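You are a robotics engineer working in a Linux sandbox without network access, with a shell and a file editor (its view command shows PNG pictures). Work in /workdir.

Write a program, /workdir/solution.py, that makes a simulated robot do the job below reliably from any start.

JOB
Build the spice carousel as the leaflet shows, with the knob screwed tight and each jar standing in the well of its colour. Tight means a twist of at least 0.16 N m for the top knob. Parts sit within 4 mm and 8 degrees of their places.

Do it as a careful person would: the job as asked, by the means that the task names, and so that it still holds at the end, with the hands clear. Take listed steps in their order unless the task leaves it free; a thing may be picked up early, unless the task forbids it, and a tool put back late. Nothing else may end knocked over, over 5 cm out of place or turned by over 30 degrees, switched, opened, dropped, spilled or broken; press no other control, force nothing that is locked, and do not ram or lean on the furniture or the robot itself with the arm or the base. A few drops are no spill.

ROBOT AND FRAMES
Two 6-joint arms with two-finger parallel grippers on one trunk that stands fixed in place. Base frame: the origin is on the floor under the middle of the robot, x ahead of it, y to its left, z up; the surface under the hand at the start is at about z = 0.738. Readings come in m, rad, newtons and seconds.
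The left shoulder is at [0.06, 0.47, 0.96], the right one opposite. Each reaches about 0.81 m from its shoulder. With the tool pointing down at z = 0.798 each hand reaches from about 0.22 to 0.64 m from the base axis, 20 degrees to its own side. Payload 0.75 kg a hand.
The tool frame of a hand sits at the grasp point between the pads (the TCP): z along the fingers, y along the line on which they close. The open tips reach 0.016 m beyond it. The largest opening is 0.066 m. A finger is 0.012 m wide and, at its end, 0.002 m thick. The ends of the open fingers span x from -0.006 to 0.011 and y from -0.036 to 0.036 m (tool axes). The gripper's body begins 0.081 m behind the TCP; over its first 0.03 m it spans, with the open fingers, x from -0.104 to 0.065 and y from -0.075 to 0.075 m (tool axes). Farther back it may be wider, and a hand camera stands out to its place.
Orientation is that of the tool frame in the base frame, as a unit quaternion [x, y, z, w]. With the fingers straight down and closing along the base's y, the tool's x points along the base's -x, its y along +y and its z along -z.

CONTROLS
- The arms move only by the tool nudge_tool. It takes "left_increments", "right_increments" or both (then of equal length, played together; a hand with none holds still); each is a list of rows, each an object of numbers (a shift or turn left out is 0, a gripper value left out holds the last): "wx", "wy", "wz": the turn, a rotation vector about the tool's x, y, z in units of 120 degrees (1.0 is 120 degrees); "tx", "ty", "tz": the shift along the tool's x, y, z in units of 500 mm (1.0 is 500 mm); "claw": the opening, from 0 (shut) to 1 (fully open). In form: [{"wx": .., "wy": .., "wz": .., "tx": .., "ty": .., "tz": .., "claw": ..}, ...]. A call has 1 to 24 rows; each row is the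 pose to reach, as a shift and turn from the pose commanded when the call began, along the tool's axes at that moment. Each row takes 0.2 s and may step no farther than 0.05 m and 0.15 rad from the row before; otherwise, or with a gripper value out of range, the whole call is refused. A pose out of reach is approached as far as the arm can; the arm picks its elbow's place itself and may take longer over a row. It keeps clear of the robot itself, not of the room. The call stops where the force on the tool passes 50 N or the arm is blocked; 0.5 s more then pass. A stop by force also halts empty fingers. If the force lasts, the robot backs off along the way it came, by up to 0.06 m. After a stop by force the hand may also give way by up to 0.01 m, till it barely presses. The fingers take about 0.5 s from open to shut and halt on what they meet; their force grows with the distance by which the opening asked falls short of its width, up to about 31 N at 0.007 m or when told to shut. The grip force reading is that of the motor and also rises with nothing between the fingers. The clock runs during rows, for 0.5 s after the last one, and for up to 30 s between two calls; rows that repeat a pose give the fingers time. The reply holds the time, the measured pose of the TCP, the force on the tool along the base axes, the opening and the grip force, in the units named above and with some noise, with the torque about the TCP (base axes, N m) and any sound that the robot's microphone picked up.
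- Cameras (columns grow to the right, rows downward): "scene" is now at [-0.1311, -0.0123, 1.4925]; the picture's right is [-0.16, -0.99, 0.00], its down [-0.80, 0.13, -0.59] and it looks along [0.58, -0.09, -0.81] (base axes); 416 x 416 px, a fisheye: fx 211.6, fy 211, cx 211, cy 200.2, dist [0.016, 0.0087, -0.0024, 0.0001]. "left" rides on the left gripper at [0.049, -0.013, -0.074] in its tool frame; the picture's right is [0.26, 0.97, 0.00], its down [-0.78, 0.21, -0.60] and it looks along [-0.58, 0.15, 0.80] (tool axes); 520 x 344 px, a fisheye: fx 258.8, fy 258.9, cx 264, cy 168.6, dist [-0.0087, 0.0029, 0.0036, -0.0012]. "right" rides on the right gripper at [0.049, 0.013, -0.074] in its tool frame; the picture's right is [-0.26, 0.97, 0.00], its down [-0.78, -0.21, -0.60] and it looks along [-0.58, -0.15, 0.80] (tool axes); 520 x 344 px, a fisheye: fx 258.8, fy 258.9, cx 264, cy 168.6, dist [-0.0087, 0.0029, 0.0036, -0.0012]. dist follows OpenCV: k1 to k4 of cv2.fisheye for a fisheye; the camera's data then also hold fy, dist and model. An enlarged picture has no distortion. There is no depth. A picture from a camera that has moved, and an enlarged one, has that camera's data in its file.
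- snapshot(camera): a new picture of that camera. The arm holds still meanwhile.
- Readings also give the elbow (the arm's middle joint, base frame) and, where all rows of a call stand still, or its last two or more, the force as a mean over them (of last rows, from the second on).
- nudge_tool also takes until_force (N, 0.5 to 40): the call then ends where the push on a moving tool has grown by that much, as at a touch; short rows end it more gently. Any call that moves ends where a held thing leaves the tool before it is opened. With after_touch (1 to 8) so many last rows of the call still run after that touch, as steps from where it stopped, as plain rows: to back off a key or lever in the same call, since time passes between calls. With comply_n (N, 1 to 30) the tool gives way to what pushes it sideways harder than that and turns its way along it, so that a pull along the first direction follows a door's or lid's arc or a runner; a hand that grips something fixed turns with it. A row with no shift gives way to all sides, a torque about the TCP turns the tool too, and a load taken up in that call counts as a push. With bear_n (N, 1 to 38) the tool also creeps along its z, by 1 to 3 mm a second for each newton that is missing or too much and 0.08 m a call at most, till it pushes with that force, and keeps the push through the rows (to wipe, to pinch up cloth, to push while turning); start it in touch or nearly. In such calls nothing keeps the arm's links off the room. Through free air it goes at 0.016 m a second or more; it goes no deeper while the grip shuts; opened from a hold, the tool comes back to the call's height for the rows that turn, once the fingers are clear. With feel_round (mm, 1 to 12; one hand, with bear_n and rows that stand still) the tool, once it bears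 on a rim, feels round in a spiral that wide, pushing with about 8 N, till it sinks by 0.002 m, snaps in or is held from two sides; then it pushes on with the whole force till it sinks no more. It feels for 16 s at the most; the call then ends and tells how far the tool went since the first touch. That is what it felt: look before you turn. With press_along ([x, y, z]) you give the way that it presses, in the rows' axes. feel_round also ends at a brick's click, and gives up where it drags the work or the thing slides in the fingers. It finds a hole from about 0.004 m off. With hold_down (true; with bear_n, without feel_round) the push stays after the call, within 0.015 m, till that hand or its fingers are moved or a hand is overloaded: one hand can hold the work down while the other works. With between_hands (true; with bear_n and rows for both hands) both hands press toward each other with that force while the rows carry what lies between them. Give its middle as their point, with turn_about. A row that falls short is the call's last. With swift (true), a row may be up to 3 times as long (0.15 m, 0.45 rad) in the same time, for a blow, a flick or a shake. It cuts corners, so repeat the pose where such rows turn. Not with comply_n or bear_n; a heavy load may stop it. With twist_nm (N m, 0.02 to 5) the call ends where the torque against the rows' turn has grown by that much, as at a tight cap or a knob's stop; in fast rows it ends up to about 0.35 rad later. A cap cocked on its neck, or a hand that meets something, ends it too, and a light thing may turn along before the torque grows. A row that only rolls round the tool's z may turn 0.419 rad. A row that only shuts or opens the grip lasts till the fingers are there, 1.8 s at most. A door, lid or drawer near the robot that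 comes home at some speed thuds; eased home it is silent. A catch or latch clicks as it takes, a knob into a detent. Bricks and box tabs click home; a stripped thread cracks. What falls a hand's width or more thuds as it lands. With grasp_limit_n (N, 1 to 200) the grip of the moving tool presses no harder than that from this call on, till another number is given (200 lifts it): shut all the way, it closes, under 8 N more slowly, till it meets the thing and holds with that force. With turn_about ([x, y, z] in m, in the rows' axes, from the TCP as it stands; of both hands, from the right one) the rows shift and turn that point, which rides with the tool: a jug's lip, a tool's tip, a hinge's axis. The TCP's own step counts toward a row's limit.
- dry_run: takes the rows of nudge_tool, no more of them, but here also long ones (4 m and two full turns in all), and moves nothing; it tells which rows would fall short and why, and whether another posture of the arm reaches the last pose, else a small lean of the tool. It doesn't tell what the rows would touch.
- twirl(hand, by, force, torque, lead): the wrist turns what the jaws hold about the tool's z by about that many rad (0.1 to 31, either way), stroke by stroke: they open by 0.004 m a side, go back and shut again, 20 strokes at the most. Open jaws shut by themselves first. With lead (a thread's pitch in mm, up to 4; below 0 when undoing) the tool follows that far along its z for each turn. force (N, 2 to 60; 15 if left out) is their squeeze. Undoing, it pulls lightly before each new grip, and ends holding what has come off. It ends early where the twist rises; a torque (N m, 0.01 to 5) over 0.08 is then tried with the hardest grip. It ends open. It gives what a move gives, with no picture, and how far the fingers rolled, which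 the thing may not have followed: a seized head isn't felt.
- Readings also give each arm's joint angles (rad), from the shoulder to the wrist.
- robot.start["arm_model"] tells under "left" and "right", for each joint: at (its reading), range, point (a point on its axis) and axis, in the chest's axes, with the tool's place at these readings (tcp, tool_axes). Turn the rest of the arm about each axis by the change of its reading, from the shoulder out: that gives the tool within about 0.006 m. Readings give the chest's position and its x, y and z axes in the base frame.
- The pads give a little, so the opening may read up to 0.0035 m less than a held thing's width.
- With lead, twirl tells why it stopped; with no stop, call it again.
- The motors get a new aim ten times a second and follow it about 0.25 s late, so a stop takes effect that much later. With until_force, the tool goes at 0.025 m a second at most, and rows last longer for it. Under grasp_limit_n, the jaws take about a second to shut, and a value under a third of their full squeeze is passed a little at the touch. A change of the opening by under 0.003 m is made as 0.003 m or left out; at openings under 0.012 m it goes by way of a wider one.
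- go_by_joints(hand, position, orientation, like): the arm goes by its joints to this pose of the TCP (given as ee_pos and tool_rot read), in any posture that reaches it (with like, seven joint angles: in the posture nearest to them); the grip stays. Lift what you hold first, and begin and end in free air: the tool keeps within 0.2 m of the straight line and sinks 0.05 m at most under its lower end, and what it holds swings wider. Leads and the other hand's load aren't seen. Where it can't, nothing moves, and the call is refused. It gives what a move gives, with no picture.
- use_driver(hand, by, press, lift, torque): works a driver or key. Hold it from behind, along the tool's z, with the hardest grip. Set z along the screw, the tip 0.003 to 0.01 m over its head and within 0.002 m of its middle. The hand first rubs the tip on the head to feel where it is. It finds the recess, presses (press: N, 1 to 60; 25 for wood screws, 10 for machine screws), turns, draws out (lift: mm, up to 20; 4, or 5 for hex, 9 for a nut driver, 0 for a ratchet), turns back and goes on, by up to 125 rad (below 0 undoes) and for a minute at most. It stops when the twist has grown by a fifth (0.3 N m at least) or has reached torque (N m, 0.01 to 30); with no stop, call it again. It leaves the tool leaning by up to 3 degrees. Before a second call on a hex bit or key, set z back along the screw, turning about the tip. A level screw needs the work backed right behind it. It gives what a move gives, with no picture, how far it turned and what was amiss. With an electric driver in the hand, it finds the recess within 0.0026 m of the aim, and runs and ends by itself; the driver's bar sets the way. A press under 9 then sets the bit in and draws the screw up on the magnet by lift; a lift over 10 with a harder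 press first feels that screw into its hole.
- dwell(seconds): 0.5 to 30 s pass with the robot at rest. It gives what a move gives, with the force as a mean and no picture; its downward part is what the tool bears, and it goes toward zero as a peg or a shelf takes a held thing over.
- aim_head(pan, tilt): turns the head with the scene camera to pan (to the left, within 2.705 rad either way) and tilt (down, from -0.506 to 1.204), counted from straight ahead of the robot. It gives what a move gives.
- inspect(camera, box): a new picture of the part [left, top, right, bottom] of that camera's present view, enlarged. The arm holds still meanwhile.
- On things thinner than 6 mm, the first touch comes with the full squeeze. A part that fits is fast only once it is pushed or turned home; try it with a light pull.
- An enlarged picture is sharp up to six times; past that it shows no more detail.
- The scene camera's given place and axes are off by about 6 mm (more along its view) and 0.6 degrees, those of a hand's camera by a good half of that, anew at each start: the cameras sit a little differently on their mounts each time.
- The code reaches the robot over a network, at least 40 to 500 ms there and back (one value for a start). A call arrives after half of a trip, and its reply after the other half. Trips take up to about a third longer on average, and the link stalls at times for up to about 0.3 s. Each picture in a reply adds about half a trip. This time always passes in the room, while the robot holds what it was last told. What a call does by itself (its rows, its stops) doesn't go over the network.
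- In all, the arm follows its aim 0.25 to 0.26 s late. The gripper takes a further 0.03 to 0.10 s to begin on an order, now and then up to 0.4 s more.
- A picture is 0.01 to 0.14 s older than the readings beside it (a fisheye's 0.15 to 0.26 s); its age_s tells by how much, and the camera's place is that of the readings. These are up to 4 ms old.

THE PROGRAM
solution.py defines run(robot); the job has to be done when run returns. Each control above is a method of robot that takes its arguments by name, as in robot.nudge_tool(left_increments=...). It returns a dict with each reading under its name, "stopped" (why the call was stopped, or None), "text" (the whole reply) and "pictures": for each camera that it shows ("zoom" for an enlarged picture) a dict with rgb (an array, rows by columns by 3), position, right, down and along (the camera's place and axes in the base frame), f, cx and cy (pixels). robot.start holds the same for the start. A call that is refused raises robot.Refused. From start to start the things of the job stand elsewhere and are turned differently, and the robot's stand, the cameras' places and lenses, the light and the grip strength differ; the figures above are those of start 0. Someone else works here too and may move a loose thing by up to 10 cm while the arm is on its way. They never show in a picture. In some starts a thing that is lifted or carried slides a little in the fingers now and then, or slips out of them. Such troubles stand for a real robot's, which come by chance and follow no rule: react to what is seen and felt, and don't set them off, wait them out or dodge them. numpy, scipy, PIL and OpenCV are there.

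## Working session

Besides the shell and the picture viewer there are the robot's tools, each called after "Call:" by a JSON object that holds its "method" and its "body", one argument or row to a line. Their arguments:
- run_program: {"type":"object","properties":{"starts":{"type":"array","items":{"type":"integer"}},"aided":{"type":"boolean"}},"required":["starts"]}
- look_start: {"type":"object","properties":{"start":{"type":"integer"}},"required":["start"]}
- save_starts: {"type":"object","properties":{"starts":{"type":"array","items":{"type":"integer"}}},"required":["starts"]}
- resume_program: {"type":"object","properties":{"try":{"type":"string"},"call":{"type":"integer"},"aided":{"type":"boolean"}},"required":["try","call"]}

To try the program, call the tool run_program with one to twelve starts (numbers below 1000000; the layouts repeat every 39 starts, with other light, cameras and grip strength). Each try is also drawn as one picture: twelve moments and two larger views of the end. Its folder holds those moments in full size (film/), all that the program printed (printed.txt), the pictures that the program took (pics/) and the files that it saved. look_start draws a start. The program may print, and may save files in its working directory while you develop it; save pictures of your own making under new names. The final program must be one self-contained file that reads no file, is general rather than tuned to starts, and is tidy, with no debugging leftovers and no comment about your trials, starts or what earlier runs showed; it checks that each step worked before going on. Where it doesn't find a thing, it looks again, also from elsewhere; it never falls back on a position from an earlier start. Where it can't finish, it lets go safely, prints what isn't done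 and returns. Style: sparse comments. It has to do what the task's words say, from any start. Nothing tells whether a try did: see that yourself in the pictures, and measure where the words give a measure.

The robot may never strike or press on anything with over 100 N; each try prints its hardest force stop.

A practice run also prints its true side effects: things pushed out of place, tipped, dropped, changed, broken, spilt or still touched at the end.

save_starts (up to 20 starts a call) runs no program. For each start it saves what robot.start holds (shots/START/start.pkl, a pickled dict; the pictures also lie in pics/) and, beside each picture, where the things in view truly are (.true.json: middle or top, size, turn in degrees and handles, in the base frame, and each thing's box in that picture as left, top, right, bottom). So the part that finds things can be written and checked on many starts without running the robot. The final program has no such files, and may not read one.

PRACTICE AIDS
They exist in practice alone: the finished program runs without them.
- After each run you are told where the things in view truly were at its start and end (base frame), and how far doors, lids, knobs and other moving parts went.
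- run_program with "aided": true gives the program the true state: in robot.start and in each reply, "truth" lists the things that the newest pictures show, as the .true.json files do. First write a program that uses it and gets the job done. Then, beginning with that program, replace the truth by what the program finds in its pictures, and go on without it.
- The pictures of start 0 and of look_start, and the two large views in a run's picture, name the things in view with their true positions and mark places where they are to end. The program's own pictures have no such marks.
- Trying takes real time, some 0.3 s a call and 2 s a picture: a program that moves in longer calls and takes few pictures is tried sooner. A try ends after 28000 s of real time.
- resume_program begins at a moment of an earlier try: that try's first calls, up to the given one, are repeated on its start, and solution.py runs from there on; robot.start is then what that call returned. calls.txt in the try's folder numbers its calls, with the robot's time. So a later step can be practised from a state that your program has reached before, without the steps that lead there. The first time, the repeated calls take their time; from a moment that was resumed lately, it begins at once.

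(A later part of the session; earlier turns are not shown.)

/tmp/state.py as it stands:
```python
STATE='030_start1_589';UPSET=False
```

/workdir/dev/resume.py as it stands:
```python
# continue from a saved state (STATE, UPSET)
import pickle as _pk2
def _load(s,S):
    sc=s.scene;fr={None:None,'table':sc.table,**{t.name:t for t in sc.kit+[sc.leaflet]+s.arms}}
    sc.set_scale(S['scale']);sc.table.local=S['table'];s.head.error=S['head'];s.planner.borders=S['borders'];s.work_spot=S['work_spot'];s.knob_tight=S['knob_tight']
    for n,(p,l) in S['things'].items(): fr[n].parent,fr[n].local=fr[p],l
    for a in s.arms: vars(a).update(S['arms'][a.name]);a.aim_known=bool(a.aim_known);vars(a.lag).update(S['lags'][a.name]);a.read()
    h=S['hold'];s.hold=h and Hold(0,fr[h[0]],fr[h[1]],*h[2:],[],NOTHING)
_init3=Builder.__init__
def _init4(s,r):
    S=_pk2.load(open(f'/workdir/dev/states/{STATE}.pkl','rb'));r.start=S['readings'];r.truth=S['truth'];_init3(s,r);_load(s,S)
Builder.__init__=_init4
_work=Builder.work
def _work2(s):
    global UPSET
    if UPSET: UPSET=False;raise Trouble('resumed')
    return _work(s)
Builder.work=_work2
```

```bash
cd /workdir && wc -l src/* && cat src/p1* && cat dev/build.sh dev/rb.sh
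```

```text
  356 src/p1_geometry.py
  245 src/p2_vision.py
  162 src/p3_finder.py
  245 src/p4_robot.py
  202 src/p5_planner.py
  154 src/p6_worker.py
  314 src/p7_job.py
 1678 total
"""Builds the spice carousel in the leaflet's order.

All parts are found and measured by fitting their outlines to the pictures; the same
fit calibrates the arms and cameras. One hand carries a part while the other watches.
"""
import functools
import itertools
from collections import Counter, namedtuple

import cv2
import numpy as np
from numpy.linalg import inv, norm
from scipy.optimize import linear_sum_assignment
from scipy.spatial import ConvexHull, cKDTree
from scipy.spatial.transform import Rotation

MM = 1e-3
DEG = np.pi / 180
X, Y, Z = np.eye(3)


class Trouble(Exception):
    """A step did not work; it may after a new look at the table."""


# ---------------------------------------------------------------- poses

def pose(shift=(0, 0, 0), turn=(0, 0, 0)):
    shift, turn = np.broadcast_arrays(np.asarray(shift, float), np.asarray(turn, float))
    out = np.zeros(shift.shape[:-1] + (4, 4))
    out[..., :3, :3] = Rotation.from_rotvec(turn.reshape(-1, 3).copy()).as_matrix().reshape(turn.shape + (3,))
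    out[..., :3, 3] = shift
    out[..., 3, 3] = 1
    return out


def about(axis, angle):
    return pose(turn=np.multiply.outer(angle, axis))


def origin(frame):
    return frame[..., :3, 3]


def axis_of(frame):
    return frame[..., :3, 2]


def turn_of(frame):
    return Rotation.from_matrix(frame[..., :3, :3]).as_rotvec()


def tilt_of(frame):
    return np.arccos(np.clip(frame[..., 2, 2], -1, 1))


def apply(frame, points):
    return points @ np.swapaxes(frame[..., :3, :3], -1, -2) + origin(frame)[..., None, :]


def shifted(frame, by):
    return pose(by) @ frame


def unit(vectors):
    return vectors / (norm(vectors, axis=-1, keepdims=True) + 1e-12)


def bearing_of(vector):
    return np.arctan2(vector[..., 1], vector[..., 0])


def level(angle):
    return np.stack([np.cos(angle), np.sin(angle), np.zeros_like(angle)], -1)


def upright(frame, at):
    """The frame set on the point `at` with its z turned straight up the shortest way."""
    out = pose(turn=unit(np.cross(axis_of(frame), Z)) * tilt_of(frame)) @ frame
    out[:3, 3] = at
    return out


def spread(xy=0.0, z=0.0, tilt=0.0, yaw=0.0):
    """Standard deviations of a pose, from mm and degrees."""
    return np.array([xy * MM, xy * MM, z * MM, tilt * DEG, tilt * DEG, yaw * DEG])


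class Frame:
    def __init__(self, parent=None, local=None):
        self.parent = parent
        self.local = np.eye(4) if local is None else local

    @property
    def pose(self):
        return self.local if self.parent is None else self.parent.pose @ self.local

    @property
    def at(self):
        return origin(self.pose).copy()

    def attach(self, parent, where=None):
        where = self.pose if where is None else where
        self.parent, self.local = parent, inv(parent.pose) @ where

    def lineage(self):
        return [self] + (self.parent.lineage() if self.parent else [])

    def adjoint(self):
        """Maps a small move in this frame's axes to a twist about the base's origin."""
        axes = self.pose[:3, :3]
        return np.block([[axes, np.cross(self.at, axes.T).T], [np.zeros((3, 3)), axes]])


# ---------------------------------------------------------------- the kit

LOWER = ('red', 'yellow', 'green', 'blue', 'white')
UPPER = ('orange', 'purple', 'black', 'pink')
WELLS = {'large tray': dict(zip(LOWER, 56 * level(np.arange(5) * 72 * DEG))),
         'small tray': dict(zip(UPPER, 48 * level(np.arange(4) * 90 * DEG)))}
WELL_FLOOR, WELL_RIM, FOOT_TOP, THREAD_PITCH = 5.0, 16.8, 20.2, 1.25


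def tray_tubes(kind, radius, height):
    wells = [(x, y, 25.3, 22.1, WELL_FLOOR, WELL_RIM, 'tbh') for x, y, _ in WELLS[kind].values()]
    return [(0, 0, 14, 5.2, WELL_FLOOR, height, 'tsh'), (0, 0, radius, 0, 0, WELL_FLOOR, 'tb')] + wells


# Upright tubes: x, y, outer and inner radius, bottom, top (mm, before the kit's scale is
# measured) and which edges show: top, bottom, sides, hole. The first tube is the one to grip.
TUBES = {
    'foot': [(0, 0, 4.95, 0, FOOT_TOP, 203.5, 's'), (0, 0, 3.9, 0, 204, 217.6, 'ts'),
             (0, 0, 66, 0, 0, 8, 'tbs'), (0, 0, 42, 0, 8, 13, ''), (0, 0, 22, 0, 13, 18, '')],
    'bearing': [(0, 0, 20.7, 5.3, 0, 9.9, 'tbsh')],
    'large tray': tray_tubes('large tray', 85.5, 34.1),
    'column': [(0, 0, 13.75, 5.3, 0.4, 61.5, 'tbs'), (0, 0, 12, 5.3, 0, 62, '')],
    'small tray': tray_tubes('small tray', 77.5, 78),
    'knob': [(0, 0, 15.4, 0, 16, 19.5, 'ts'), (0, 0, 16.2, 0, 6.2, 16, 'bs'), (0, 0, 9, 0, 0, 6.2, '')],
    'jar': [(0, 0, 20.8, 0, 55, 67.7, 'tbs'), (0, 0, 20.9, 0, 12, 40, 's'), (0, 0, 20, 0, 0, 55, '')],
}


class Thing(Frame):
    def __init__(self, kind, colour=None):
        super().__init__()
        self.kind, self.colour = kind, colour
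        self.name = f'{colour} {kind}' if colour else kind
        self.shape = np.array([tube[:6] for tube in TUBES[kind]]) * MM
        self.edges = [tube[6] for tube in TUBES[kind]]
        self.scale = 1.0

    @property
    def known(self):
        return not isinstance(self.lineage()[-1], Thing)

    @property
    def tubes(self):
        return self.shape * self.scale

    @property
    def height(self):
        return self.tubes[:, 5].max()

    @property
    def radius(self):
        return self.tubes[:, 2].max()

    @property
    def grip_width(self):
        return 2 * self.tubes[0, 2]

    @property
    def middle(self):
        return self.at + axis_of(self.pose) * self.height / 2

    @property
    def top(self):
        return self.at + axis_of(self.pose) * self.height

    @property
    def bulk(self):
        return np.hypot(self.radius, self.height / 2)

    def outline(self, eye, spacing):
        """Edge points and their tangents in the thing's own frame, as seen from `eye` there."""
        points, tangents = [], []
        for (x, y, outer, inner, low, high), edges in zip(self.tubes, self.edges):
            centre = np.array([x, y, 0])
            for edge, radius, z in (('t', outer, high), ('b', outer, low), ('h', inner, high), ('h', inner, low)):
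                if edge not in edges:
                    continue
                count = int(np.clip(2 * np.pi * radius / spacing, 10, 140))
                out = level(np.arange(count) * 2 * np.pi / count)
                rim = centre + radius * out + z * Z
                wall_shows = (((eye - rim) * out).sum(1) > 0) == (edge != 'h')
                face_shows = eye[2] > z if z == high else eye[2] < z
                keep = wall_shows != face_shows
                if edge == 'h' and radius < 0.01:
                    keep[:] = face_shows
                points.append(rim[keep])
                tangents.append(np.cross(Z, out[keep]))
            away = norm((eye - centre)[:2])
            if 's' in edges and away > 1.2 * outer:
                count = int(min((high - low) * away / norm(eye) / spacing, 50))
                heights = low + (high - low) * (np.arange(count) + 0.5) / max(count, 1)
                for side in (1, -1):
                    foot = centre + outer * level(bearing_of(eye - centre) + side * np.arccos(outer / away))
                    points.append(foot + np.outer(heights, Z))
                    tangents.append(np.tile(Z, (count, 1)))
        return np.vstack(points), np.vstack(tangents)

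    def hides(self, points, eye):
        back = inv(self.pose)
        points = apply(back, points)[:, None]
        ray = apply(back, eye[None]) - points + 1e-9
        x, y, outer, inner, low, high = (self.tubes + np.array([0, 0, -1, 1, 1, -1]) * 0.3 * MM).T
        px, py = points[..., 0] - x, points[..., 1] - y
        flat = ray[..., 0] ** 2 + ray[..., 1] ** 2
        nearest = -(px * ray[..., 0] + py * ray[..., 1]) / flat
        wide, narrow = (np.sqrt(np.maximum(nearest ** 2 - (px ** 2 + py ** 2 - r ** 2) / flat, 0))
                        for r in (outer, inner))
        ends = (np.array([low, high])[:, None] - points[..., 2]) / ray[..., 2]
        enter = np.maximum(np.maximum(nearest - wide, ends.min(0)), 0)
        leave = np.minimum(np.minimum(nearest + wide, ends.max(0)), 1)
        return ((enter < leave) & ((enter < nearest - narrow) | (leave > nearest + narrow))).any(1)

    def distance(self, points):
        points = apply(inv(self.pose), points)[..., None, :]
        x, y, outer, _, low, high = self.tubes.T
        across = np.hypot(points[..., 0] - x, points[..., 1] - y) - outer
        along = np.maximum(low - points[..., 2], points[..., 2] - high)
        outside = np.hypot(np.maximum(across, 0), np.maximum(along, 0))
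        return (outside + np.minimum(np.maximum(across, along), 0)).min(-1)

    def pieces(self):
        """Points on each convex piece, in the thing's own frame."""
        for x, y, outer, _, low, high in self.tubes:
            ring = [x, y, 0] + outer * level(np.arange(0, 2 * np.pi, min(0.012 / outer, 0.53)))
            yield np.vstack([ring + z * Z for z in np.linspace(low, high, 2 + int((high - low) / 0.025))])

    def skin(self):
        return np.vstack(list(self.pieces()))


class Leaflet(Thing):
    """The A3 sheet that leans on its stand; its origin is the middle of the lower edge."""
    height, radius, bulk = 0.265, 0.21, 0.3
    corners = np.array([[0, -210, 4], [0, 210, 4], [152, 210, 265], [152, -210, 265]]) * MM

    def __init__(self):
        Frame.__init__(self)
        self.kind = self.name = 'leaflet'
        self.colour = None

    def outline(self, eye, spacing):
        sides = np.roll(self.corners, -1, 0) - self.corners
        shares = np.linspace(0.02, 0.98, 35)[:, None, None]
        return np.vstack(self.corners + shares * sides), np.tile(unit(sides), (len(shares), 1))

    def hides(self, points, eye):
        return np.zeros(len(points), bool)

    def distance(self, points):
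        points = apply(inv(self.pose), points)
        facing = unit(np.cross(self.corners[2] - self.corners[1], Y))
        return np.max([points @ facing, abs(points[..., 1]) - self.radius, points[..., 2] - self.height], 0) - 0.008

    def pieces(self):
        yield self.outline(None, None)[0]


# ---------------------------------------------------------------- the robot's build

UPPER_ARM, ELBOW_OFFSET, FOREARM, HAND = 0.30585, 0.19595, 0.3, 0.1997
JOINT_LOW = np.array([-3.0, -1.2, 0.42, -2.8, 0.2, -2.9])
JOINT_HIGH = np.array([3.0, 1.2, 2.85, 2.8, 2.12, 2.9])
JOINT_STIFFNESS = np.array([60, 200, 160, 75, 150, 10])
FULL_OPENING, PAD = 0.066, 0.01 * Z


def box(xs, ys, zs):
    return np.array(list(itertools.product(xs, ys, zs))) * MM


@functools.lru_cache(maxsize=None)
def hand_blocks(side, opening_mm):
    """Corners of the convex blocks that make up a hand, in tool axes; the camera is last."""
    half = opening_mm / 2
    knuckle = box((-26, 26), (half + 6, half + 27), [-45])
    finger = [np.vstack([box((-6, 6), (half, half + 2.5), [16]), knuckle]),
              np.vstack([knuckle, box((-20, 20), (half + 6, half + 26), [-81])])]
    bracket = np.vstack([box([-30], (-22, 22), (-116, -140)), box([-107], (-23, 23), (-104, -135))])
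    return finger + [block * [1, -1, 1] for block in finger] + [
        box((-20, 20), (-75, 75), (-80, -96)), box((-28, 31), (-75, 75), (-94, -101)),
        box((-33, 24), (-26, 26), (-100, -220)), bracket,
        box((25, 65), (side * 14 - 13, side * 14 + 13), (-65, -88))]


@functools.lru_cache(maxsize=None)
def hand_skin(side, opening_mm):
    points = []
    for block in hand_blocks(side, opening_mm):
        corners = block.reshape(2, 2, 2, 3)
        sizes = [norm(np.diff(corners, axis=k), axis=-1).max() for k in range(3)]
        grid = np.array(list(itertools.product(*[np.linspace(0, 1, 2 + int(s / 0.014)) for s in sizes])))
        grid = grid[(grid % 1 == 0).any(1)]
        shares = np.stack([1 - grid, grid], -1)
        points.append(np.einsum('na,nb,nc,abcd->nd', shares[:, 0], shares[:, 1], shares[:, 2], corners))
    return np.vstack(points)


def shoulder_of(side):
    """`side` is 1 for the right arm and -1 for the left."""
    return np.array([0.06, -0.47 * side, 0.96])


def forward(side, joints):
    """The elbow, the wrist and the tool's pose."""
    waist, shoulder, elbow, roll, pitch, spin = np.moveaxis(joints, -1, 0)
    base = pose(shoulder_of(side)) @ about(Z, side * waist)
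    elbow = base @ about(Y, shoulder + ELBOW_OFFSET) @ pose(UPPER_ARM * Z) @ about(Y, elbow - ELBOW_OFFSET)
    wrist = elbow @ pose(FOREARM * Z) @ about(Z, side * roll) @ about(Y, pitch) @ about(Z, side * spin)
    return origin(elbow), origin(wrist), wrist @ pose(HAND * Z)


def inverse(side, tool):
    reach = origin(tool) - HAND * axis_of(tool) - shoulder_of(side)
    length, heading = norm(reach, axis=-1), bearing_of(reach)
    bend = np.arccos(np.clip((length ** 2 - UPPER_ARM ** 2 - FOREARM ** 2) / (2 * UPPER_ARM * FOREARM), -1, 1))
    lift = np.arccos(reach[..., 2] / length) - np.arctan2(FOREARM * np.sin(bend), UPPER_ARM + FOREARM * np.cos(bend))
    wrist = about(Y, -lift - bend) @ about(Z, -heading) @ tool
    return np.stack([side * heading, lift - ELBOW_OFFSET, bend + ELBOW_OFFSET,
                     side * np.arctan2(wrist[..., 1, 2], wrist[..., 0, 2]), tilt_of(wrist),
                     side * np.arctan2(wrist[..., 2, 1], -wrist[..., 2, 0])], -1)


def joint_loads(joints):
    """Roughly the torque of the arm's own weight on each joint."""
    _, shoulder, elbow, roll, pitch, _ = np.moveaxis(joints, -1, 0)
    slope = shoulder + elbow
    hand = np.sin(slope) * np.cos(pitch) + np.cos(slope) * np.sin(pitch) * np.cos(roll)
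    loads = np.zeros_like(joints)
    loads[..., 2] = 3.4 * np.sin(slope) + 0.6 * hand
    loads[..., 1] = 6.2 * np.sin(shoulder + ELBOW_OFFSET) + loads[..., 2]
    loads[..., 3] = -0.6 * np.sin(slope) * np.sin(pitch) * np.sin(roll)
    loads[..., 4] = 0.6 * (np.cos(slope) * np.sin(pitch) + np.sin(slope) * np.cos(pitch) * np.cos(roll))
    return loads


def yield_per_newton(side, joints):
    """How far each joint gives way to a push on the fingers from below."""
    tools = forward(side, joints[..., None, :] + 1e-6 * np.eye(7, 6))[2]
    heights = (origin(tools) + 0.01 * axis_of(tools))[..., 2]
    return (heights[..., :6] - heights[..., 6:]) / 1e-6 / JOINT_STIFFNESS


#!/bin/bash
# build.sh final | build.sh dev [extra.py...]   (RESUME="('path',n)")
cd /workdir
if [ "$1" = final ]; then cat src/p[0-9]*.py > solution.py; exit; fi
shift
( cat src/p[0-9]*.py; for f in "$@"; do echo; cat $f; done; echo "RESUME=${RESUME:-None}"; cat dev/wrap.py ) > solution.py
#!/bin/bash
# rb.sh state upset [extra...]
cd /workdir; echo "STATE='$1';UPSET=$2" > /tmp/state.py; shift; shift; dev/build.sh dev dev/trace.py /tmp/state.py dev/resume.py "$@"
```

```bash
cd /workdir && cat src/p2* src/p3*
```

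```text
# ---------------------------------------------------------------- pictures

Outline = namedtuple('Outline', 'points pixels normals share')


def sample(image, pixels):
    grid = pixels.reshape(len(pixels), -1, 2).astype(np.float32)
    values = cv2.remap(image, grid, None, cv2.INTER_LINEAR, borderMode=cv2.BORDER_REPLICATE)
    return values.reshape(pixels.shape[:-1] + (-1,))


def given_pose(picture):
    axes = np.column_stack([picture['right'], picture['down'], picture['along']])
    return pose(picture['position'], Rotation.from_matrix(axes).as_rotvec())


class View(Frame):
    """A picture. Its parent is where the calibration puts the camera."""

    def __init__(self, picture, rig, joints=None, blocks=()):
        super().__init__(Frame())
        self.rig, self.joints, self.given = rig, joints, given_pose(picture)
        self.focal = np.array([picture['f'], picture.get('fy', picture['f'])])
        self.centre = np.array([picture['cx'], picture['cy']])
        self.lens = picture.get('dist')
        self.image = cv2.GaussianBlur(picture['rgb'].astype(np.float32), (0, 0), 0.7)
        self.size = np.array(self.image.shape[1::-1])
        self.fields = {}
        self.recalibrate()
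        self.screens = [ConvexHull(apply(inv(self.pose), block)).equations for block in blocks]

    def recalibrate(self):
        self.parent.local = self.rig.camera_pose(self, self.rig.error)

    def rig_jacobian(self):
        step = 1e-6
        errors = self.rig.error + step * np.eye(len(self.rig.error))
        moves = self.rig.camera_pose(self, errors) @ inv(self.parent.local)
        return np.hstack([origin(moves), turn_of(moves)]).T / step

    def project(self, points):
        seen = (points - self.at) @ self.pose[:3, :3]
        if self.lens is None:
            return self.centre + self.focal * seen[..., :2] / np.maximum(seen[..., 2:], 1e-4)
        angle = np.minimum(np.arctan2(norm(seen[..., :2], axis=-1), seen[..., 2]), 1.6)
        radius = angle * np.polyval(np.r_[self.lens[::-1], 1], angle ** 2)
        return self.centre + self.focal * unit(seen[..., :2]) * radius[..., None]

    def on_plane(self, pixels, z):
        flat = (pixels - self.centre) / self.focal
        if self.lens is not None:
            angles = np.linspace(0, 1.4, 200)
            radii = angles * np.polyval(np.r_[self.lens[::-1], 1], angles ** 2)
            flat = unit(flat) * np.tan(np.interp(norm(flat, axis=-1, keepdims=True), radii, angles))
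        ray = flat @ self.pose[:3, :2].T + axis_of(self.pose)
        return self.at + ray * (z - self.at[2]) / np.minimum(ray[..., 2:], -1e-3)

    def inside(self, pixels):
        framed = ((pixels > 3) & (pixels < self.size - 4)).all(-1)
        return framed if self.lens is None else framed & (norm((pixels - self.centre) / self.focal, axis=-1) < 1.02)

    def screened(self, points):
        """Which points the robot itself hides."""
        rays, out = apply(inv(self.pose), points), np.zeros(len(points), bool)
        for planes in self.screens:
            slope = rays @ planes[:, :3].T + 1e-12
            cut = (1.2 * MM - planes[:, 3]) / slope
            out |= np.where(slope < 0, cut, 0).max(1) < np.minimum(np.where(slope > 0, cut, 1).min(1), 1)
        return out

    def edge_field(self, blur):
        """Edge directions as doubled angles, of length near 1 on any clear edge."""
        if blur not in self.fields:
            if blur:
                self.fields[blur] = cv2.GaussianBlur(self.edge_field(0), (0, 0), blur)
            else:
                gx, gy = (cv2.Sobel(self.image, -1, *order) / 8 for order in ((1, 0), (0, 1)))
                xx, yy, xy = (gx * gx).sum(2), (gy * gy).sum(2), (gx * gy).sum(2)
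                power = xx + yy
                floor = 6 + 4 * np.median(power) + 0.3 * cv2.dilate(power, np.ones((5, 5)))
                field = 1.3 * np.dstack([xx - yy, 2 * xy]) / (power + floor)[..., None]
                self.fields[0] = field * self.inside(np.dstack(np.meshgrid(*map(np.arange, self.size))))[..., None]
        return self.fields[blur]

    def nearest_edges(self, outline, window):
        """How far along its normal each outline point finds an edge, and how clear that is."""
        steps = np.arange(-window - 1.5, window + 1.51, 0.5)
        line = outline.pixels[:, None] + steps[:, None] * outline.normals[:, None]
        along = outline.normals[:, None, ::-1] * [1, -1]
        profile = sum(sample(self.image, line + k * along) for k in (-1, 0, 1)) / 3
        slope = cv2.GaussianBlur(norm(profile[:, 2:] - profile[:, :-2], axis=2), (5, 1), 0.8)
        before, here, after, steps = slope[:, :-2], slope[:, 1:-1], slope[:, 2:], steps[2:-2]
        merit = ((here > before) & (here >= after)) * np.sqrt(here) * np.exp(-(steps / window) ** 2)
        best = np.arange(len(merit)), merit.argmax(1)
        curve = np.minimum(before[best] - 2 * here[best] + after[best], -1e-6)
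        offset = steps[best[1]] + np.clip(0.25 * (before[best] - after[best]) / curve, -0.5, 0.5)
        found = outline.pixels + offset[:, None] * outline.normals
        aligned = (sample(self.edge_field(0), found) * doubled(outline.normals)).sum(1)
        return offset, (merit[best] > 0) * np.clip(2.5 * aligned - 0.5, 0, 1)


def doubled(normals):
    return np.column_stack([normals[:, 0] ** 2 - normals[:, 1] ** 2, 2 * normals[:, 0] * normals[:, 1]])


class Scene:
    """What is known of the table and the kit, and the means to fit that to pictures."""

    def __init__(self):
        self.table = Frame(local=pose(0.74 * Z))
        self.parts = {kind: Thing(kind) for kind in TUBES if kind != 'jar'}
        self.jars = {colour: Thing('jar', colour) for colour in LOWER + UPPER}
        self.kit = list(self.parts.values()) + list(self.jars.values())
        self.foot, self.leaflet = self.parts['foot'], Leaflet()
        self.random = np.random.default_rng(0)

    @property
    def things(self):
        return [thing for thing in self.kit + [self.leaflet] if thing.known]

    @property
    def mm(self):
        return self.foot.scale * MM

    def set_scale(self, scale):
        for thing in self.kit:
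            thing.scale = scale

    def riding(self, frame):
        return [thing for thing in self.things if frame in thing.lineage()]

    def hidden(self, points, eye, things):
        out = np.zeros(len(points), bool)
        rays = unit(points - eye)
        for thing in things:
            to = thing.middle - eye
            near = ~out & (to @ to - (rays @ to) ** 2 < thing.bulk ** 2)
            if near.any():
                out[near] = thing.hides(points[near], eye)
        return out

    def visible(self, view, points, thing):
        seen = view.inside(view.project(points))
        if seen.any():
            others = [thing] + [other for other in self.things if other is not thing]
            seen[seen] = ~(view.screened(points[seen]) | self.hidden(points[seen], view.at, others))
        return seen

    def outline(self, view, thing, alone=False):
        frame, eye = thing.pose, view.at
        spacing = max(3 * norm(thing.middle - eye) / view.focal[0], 1.2 * MM)
        points, tangents = thing.outline(apply(inv(frame), eye[None])[0], spacing)
        points, tangents = apply(frame, points), tangents @ frame[:3, :3].T
        seen = ~thing.hides(points, eye) if alone else self.visible(view, points, thing)
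        points, pixels = points[seen], view.project(points[seen])
        along = unit(view.project(points + 1e-4 * tangents[seen]) - pixels)
        return Outline(points, pixels, along[:, ::-1] * [1, -1], seen.mean())

    def outlines(self, views, things):
        for view, thing in itertools.product(views, things):
            margin = 1.5 * view.focal[0] * thing.bulk / norm(thing.middle - view.at)
            if (abs(view.project(thing.middle) - view.size / 2) < view.size / 2 + margin).all():
                outline = self.outline(view, thing)
                if len(outline.points) > 5:
                    yield view, thing, outline

    def match(self, views, things):
        """The share of the visible outline that lies on edges, and how much outline is visible."""
        hits, share = [], 0.0
        for view, _, outline in self.outlines(views, things):
            offset, clear = view.nearest_edges(outline, 2)
            hits.append(clear * (abs(offset) < 1.5))
            share += outline.share
        return (np.concatenate(hits).mean() if hits else 0.0), share

    def search(self, views, frame, doubt, things=None):
        """Moves a thing's or a view's frame, within about its doubt, to where the outlines fit best."""
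        seen = {}
        for view, _, outline in self.outlines(views, things or self.riding(frame)):
            seen.setdefault(view, []).append(np.hstack([outline.points, doubled(outline.normals)]))
        if not seen:
            return
        seen = {view: self.random.permutation(np.vstack(rows))[:160] for view, rows in seen.items()}
        count = 200 * int(np.count_nonzero(doubt))
        tries = self.random.normal(size=(3 * count, 6)) * doubt
        tries[0] = 0
        for blur, shrink in ((2.5, 0.4), (1.5, 0.2), (1.5, 0.1), (0, 0.05), (0, 0)):
            moves = pose(tries[:, :3], tries[:, 3:])
            moves = frame.pose @ (inv(moves) if frame in views else moves) @ inv(frame.pose)
            score = sum((sample(view.edge_field(blur), view.project(apply(moves, rows[:, :3]))) * rows[:, 3:]).sum((1, 2))
                        for view, rows in seen.items())
            best = tries[np.argsort(0.15 * ((tries / (doubt + 1e-9)) ** 2).sum(1) - score)[:count // 20]]
            tries = np.vstack([best, np.repeat(best, 20, 0) + self.random.normal(size=(count, 6)) * doubt * shrink])
        frame.local = frame.local @ pose(best[0, :3], best[0, 3:])

    def fit(self, views, things, doubts, windows=(4, 3, 2, 1.5), rigs=(), scale_doubt=0.0):
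        """Least squares on the edges, for the frames in `doubts`, the errors of `rigs` and the kit's scale."""
        priors = {**doubts, **{rig: rig.error_doubt for rig in rigs}, 'scale': np.array([scale_doubt])}
        ends = np.cumsum([len(prior) for prior in priors.values()])
        slots = {key: slice(end - len(prior), end) for (key, prior), end in zip(priors.items(), ends)}
        sigma = np.concatenate(list(priors.values())) + 1e-12
        state = np.zeros(len(sigma))
        for rig in rigs:
            state[slots[rig]] = rig.error
        for view in set(views) & set(doubts):
            state[slots[view]] = np.r_[origin(view.local), turn_of(view.local)]
        state /= sigma
        for window in windows:
            rig_moves = {view: view.rig_jacobian() for view in views if view.rig in rigs}
            blocks = []
            for view, thing, outline in self.outlines(views, things):
                chain = np.zeros((7, len(sigma)))
                chain[6, slots['scale']] = 1
                for sign, frames in ((1, thing.lineage()), (-1, view.lineage())):
                    for frame in set(frames) & set(doubts):
                        chain[:6, slots[frame]] += sign * frame.adjoint()
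                if view in rig_moves:
                    chain[:6, slots[view.rig]] = -rig_moves[view]
                nudged = view.project(outline.points + 1e-6 * np.eye(3)[:, None])
                pull = ((nudged - outline.pixels) * outline.normals).sum(2).T / 1e-6
                slopes = np.column_stack([pull, np.cross(outline.points, pull), ((outline.points - thing.at) * pull).sum(1)])
                offset, clear = view.nearest_edges(outline, window)
                blocks.append((slopes, chain * sigma, offset, clear / (1 + (0.4 * MM * norm(pull, axis=1)) ** 2)))
            step = np.zeros(len(sigma))
            for softness in (1.0, 0.6, 0.4, 0.3, 0.3):
                trust = np.ones(len(sigma))
                for view in set(rig_moves) & set(doubts):
                    trust[slots[view]] = 1 / (1 + ((state + step)[slots[view]] ** 2).sum() / 20)
                normal, gradient = np.diag(trust), -trust * state
                for slopes, chain, offset, weight in blocks:
                    weight = weight / (1 + ((offset - slopes @ (chain @ step)) / (softness * window)) ** 2)
                    normal += chain.T @ (slopes.T * weight @ slopes) @ chain
                    gradient += chain.T @ (slopes.T @ (weight * offset))
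                step = np.linalg.solve(normal, gradient)
            state += step
            step *= sigma
            for frame in doubts:
                frame.local = frame.local @ pose(*step[slots[frame]].reshape(2, 3))
            for rig in rigs:
                rig.error = rig.error + step[slots[rig]]
            for view in rig_moves:
                view.recalibrate()
            self.set_scale(self.foot.scale * (1 + step[-1]))


# ---------------------------------------------------------------- finding things

WORK_AREA = np.array([[0.17, -0.68], [0.84, 0.68]])
PAINT = {'red': (155, 54, 53), 'yellow': (182, 147, 58), 'green': (57, 105, 66), 'blue': (60, 92, 144),
         'white': (190, 183, 178), 'orange': (185, 104, 55), 'purple': (100, 67, 120), 'black': (60, 57, 56),
         'pink': (177, 118, 137)}
CIRCLE = level(np.arange(24) * 15 * DEG)
SURE_MATCH = 0.66


def tint(rgb):
    rgb = np.asarray(rgb) + 8.0
    grey = rgb.mean(-1, keepdims=True)
    return np.concatenate([(rgb - grey) / rgb.max(-1, keepdims=True), 0.25 * np.log(grey)], -1)


class Finder:
    """Finds things on the table without knowing where they were."""

    def __init__(self, scene):
        self.scene = scene

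    def free_field(self, view):
        """The picture's edges without those of the things already known."""
        taken = np.zeros(view.size[::-1], np.uint8)
        for thing in self.scene.things:
            for piece in thing.pieces():
                pixels = view.project(apply(thing.pose, piece))
                if view.inside(pixels).any():
                    cv2.fillConvexPoly(taken, cv2.convexHull(np.clip(pixels, -2e3, 2e3).astype(np.int32)), 1)
        free = 1 - cv2.dilate(taken, np.ones((3, 3)))
        return np.dstack([view.edge_field(1.0) * free[..., None], free])

    def sightings(self, view, thing, stance, count):
        """The best places in one picture for the thing in this stance, as (score, pose)."""
        table = self.scene.table
        middle = apply(stance, thing.height / 2 * Z[None])[0]
        z, block, pad = table.at[2] + middle[2], int(max(view.focal[0] / 16, 24)), 260
        field = np.pad(self.free_field(view), ((pad, pad), (pad, pad), (0, 0)))
        patches = np.lib.stride_tricks.sliding_window_view(field, (block, block), (0, 1))
        scores = np.zeros(view.size[::-1] + block, np.float32)
        for left, top in itertools.product(*(range(0, size, block) for size in view.size)):
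            centre = np.array([left, top]) + block / 2
            spot = view.on_plane(centre, z)
            if (spot[:2] < WORK_AREA[0] - 0.04).any() or (spot[:2] > WORK_AREA[1] + 0.04).any():
                continue
            thing.attach(table, shifted(stance, spot - middle))
            outline = self.scene.outline(view, thing, alone=True)
            every = 1 + len(outline.points) // 150
            corners = np.round(outline.pixels[::every] - block / 2).astype(int) + pad
            corners = np.clip(corners, 0, np.array(patches.shape[1::-1]) - 1)
            hit = patches[corners[:, 1], corners[:, 0]]
            total = np.einsum('nkab,nk->ab', hit[:, :2], doubled(outline.normals[::every]).astype(np.float32))
            scores[top:top + block, left:left + block] = total / (0.65 * hit[:, 2].sum(0) + 0.35 * len(hit) + 1e-6)
        thing.parent = None
        peaks = np.argwhere((scores == cv2.dilate(scores, np.ones((13, 13)))) & (scores > 0.1))
        found = []
        for row, column in sorted(peaks, key=lambda peak: -scores[tuple(peak)]):
            spot = view.on_plane(np.array([column, row]), z)
            if len(found) < count and (spot[:2] > WORK_AREA[0]).all() and (spot[:2] < WORK_AREA[1]).all():
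                found.append((scores[row, column], shifted(stance, spot - middle)))
        return found

    def off_colour(self, views, thing, colour):
        """How far from this colour the visible points of a jar's lid or of a tray's well are."""
        marks = 21 * CIRCLE + 61 * Z if thing.colour else WELLS[thing.kind][colour] + 23.5 * CIRCLE + WELL_RIM * Z
        marks = apply(thing.pose, marks * self.scene.mm)
        seen = [sample(view.image, view.project(marks))[self.scene.visible(view, marks, thing)] for view in views]
        return norm(tint(np.vstack(seen)) - tint(PAINT[colour]), axis=1)

    def turn_tray(self, views, tray):
        """Finds a tray's turn by the colours of its wells and of the jars in them."""
        views = sorted(views, key=lambda view: -self.scene.outline(view, tray).share)[:1]
        marks = [(tray, colour) for colour in WELLS[tray.kind]]
        marks += [(jar, jar.colour) for jar in self.scene.riding(tray) if jar.colour]

        def misfit(local):
            tray.local = local
            return np.concatenate([[0.5]] + [self.off_colour(views, *mark) for mark in marks]).clip(0, 0.5).mean()

        for span, step in ((180, 8), (6, 2)):
            tray.local = min(tray.local @ about(Z, np.arange(-span, span + 1, step) * DEG), key=misfit)

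    def try_place(self, views, thing, place):
        """Fits the thing near this place and tells how well it matches there."""
        scene = self.scene
        thing.attach(Frame(scene.table, pose(origin(place) - scene.table.at)), place)
        scene.fit(views, [thing], {thing.parent: spread(4, yaw=8 * (tilt_of(place) > 0.1))}, (4, 2))
        if thing.kind in WELLS:
            self.turn_tray(views, thing)
            scene.fit(views, [thing], {thing: spread(4, yaw=5)})
        thing.attach(scene.table)
        match, share = scene.match(views, [thing])
        skin = np.vstack([apply(thing.pose, thing.skin()), thing.middle])
        clash = any(other.distance(skin).min() < -4 * MM for other in scene.things if other is not thing)
        return 0.0 if clash else match * min(1, 0.5 + 1.25 * share)

    def find_like(self, views, things, stances):
        """Places as many of these like things as show clearly, and returns them."""
        probe = Thing(things[0].kind)
        probe.scale = things[0].scale
        if probe.kind in WELLS:
            probe.edges[2:] = [''] * len(WELLS[probe.kind])
        seen = [found for view in views for stance in stances for found in self.sightings(view, probe, stance, 9)]
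        places = []
        for _, place in sorted(seen, key=lambda found: -found[0]):
            if len(places) < len(things) + 3 and all(norm(origin(place - other)) > 0.012 for other in places):
                places.append(place)
        found = []
        for thing in things:
            tried = [(self.try_place(views, thing, place), k, thing.pose) for k, place in enumerate(places[:4])]
            match, best, place = max(tried, default=(0, 0, None))
            thing.parent = None
            if match < SURE_MATCH - 0.1 * (thing.kind in WELLS):
                break
            thing.attach(self.scene.table, place)
            found.append(thing)
            del places[best]
        return found

    def find_foot(self, views):
        """Finds the foot and sizes the kit by it."""
        scene, foot, seen = self.scene, self.scene.foot, []
        for scale, view in itertools.product((0.93, 0.975, 1.02, 1.07), views):
            scene.set_scale(scale)
            seen += [(score, scale, place) for score, place in self.sightings(view, foot, np.eye(4), 1)]
        for _, scale, place in sorted(seen, key=lambda found: -found[0])[:5]:
            scene.set_scale(scale)
            foot.attach(scene.table, place)
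            scene.fit(views, [foot], {foot: spread(10)}, (6, 4, 3, 2), scale_doubt=0.05)
            if scene.match(views, [foot])[0] > SURE_MATCH:
                return
        foot.parent = None

    def find_leaflet(self, views):
        scene, leaflet, tried = self.scene, self.scene.leaflet, []
        for _, place in self.sightings(views[0], leaflet, np.eye(4), 8):
            leaflet.attach(scene.table, place)
            scene.search(views[:1], leaflet, spread(15, yaw=5))
            scene.fit(views, [leaflet], {leaflet: spread(10, yaw=3)}, (8, 5, 3, 2))
            tried.append((scene.match(views, [leaflet])[0], len(tried), leaflet.local))
        match, _, leaflet.local = max(tried, default=(0, 0, None))
        if match < 0.55:
            leaflet.parent = None

    def find(self, views):
        """Looks for all things whose places are not known, the large ones first."""
        for kind in ('foot', 'large tray', 'small tray', 'jar', 'column', 'knob', 'bearing'):
            missing = [thing for thing in self.scene.kit if thing.kind == kind and not thing.parent]
            found = missing and self.find_like(views, missing, [np.eye(4)])
            if found and kind == 'jar':
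                self.sort_jars(views, found, missing)

    def sort_jars(self, views, found, missing):
        costs = [[np.median(np.r_[self.off_colour(views, jar, other.colour), 0.5]) for other in missing] for jar in found]
        places = [jar.pose for jar in found]
        for jar in found:
            jar.parent = None
        for row, column in zip(*linear_sum_assignment(costs)):
            missing[column].attach(self.scene.table, places[row])
```

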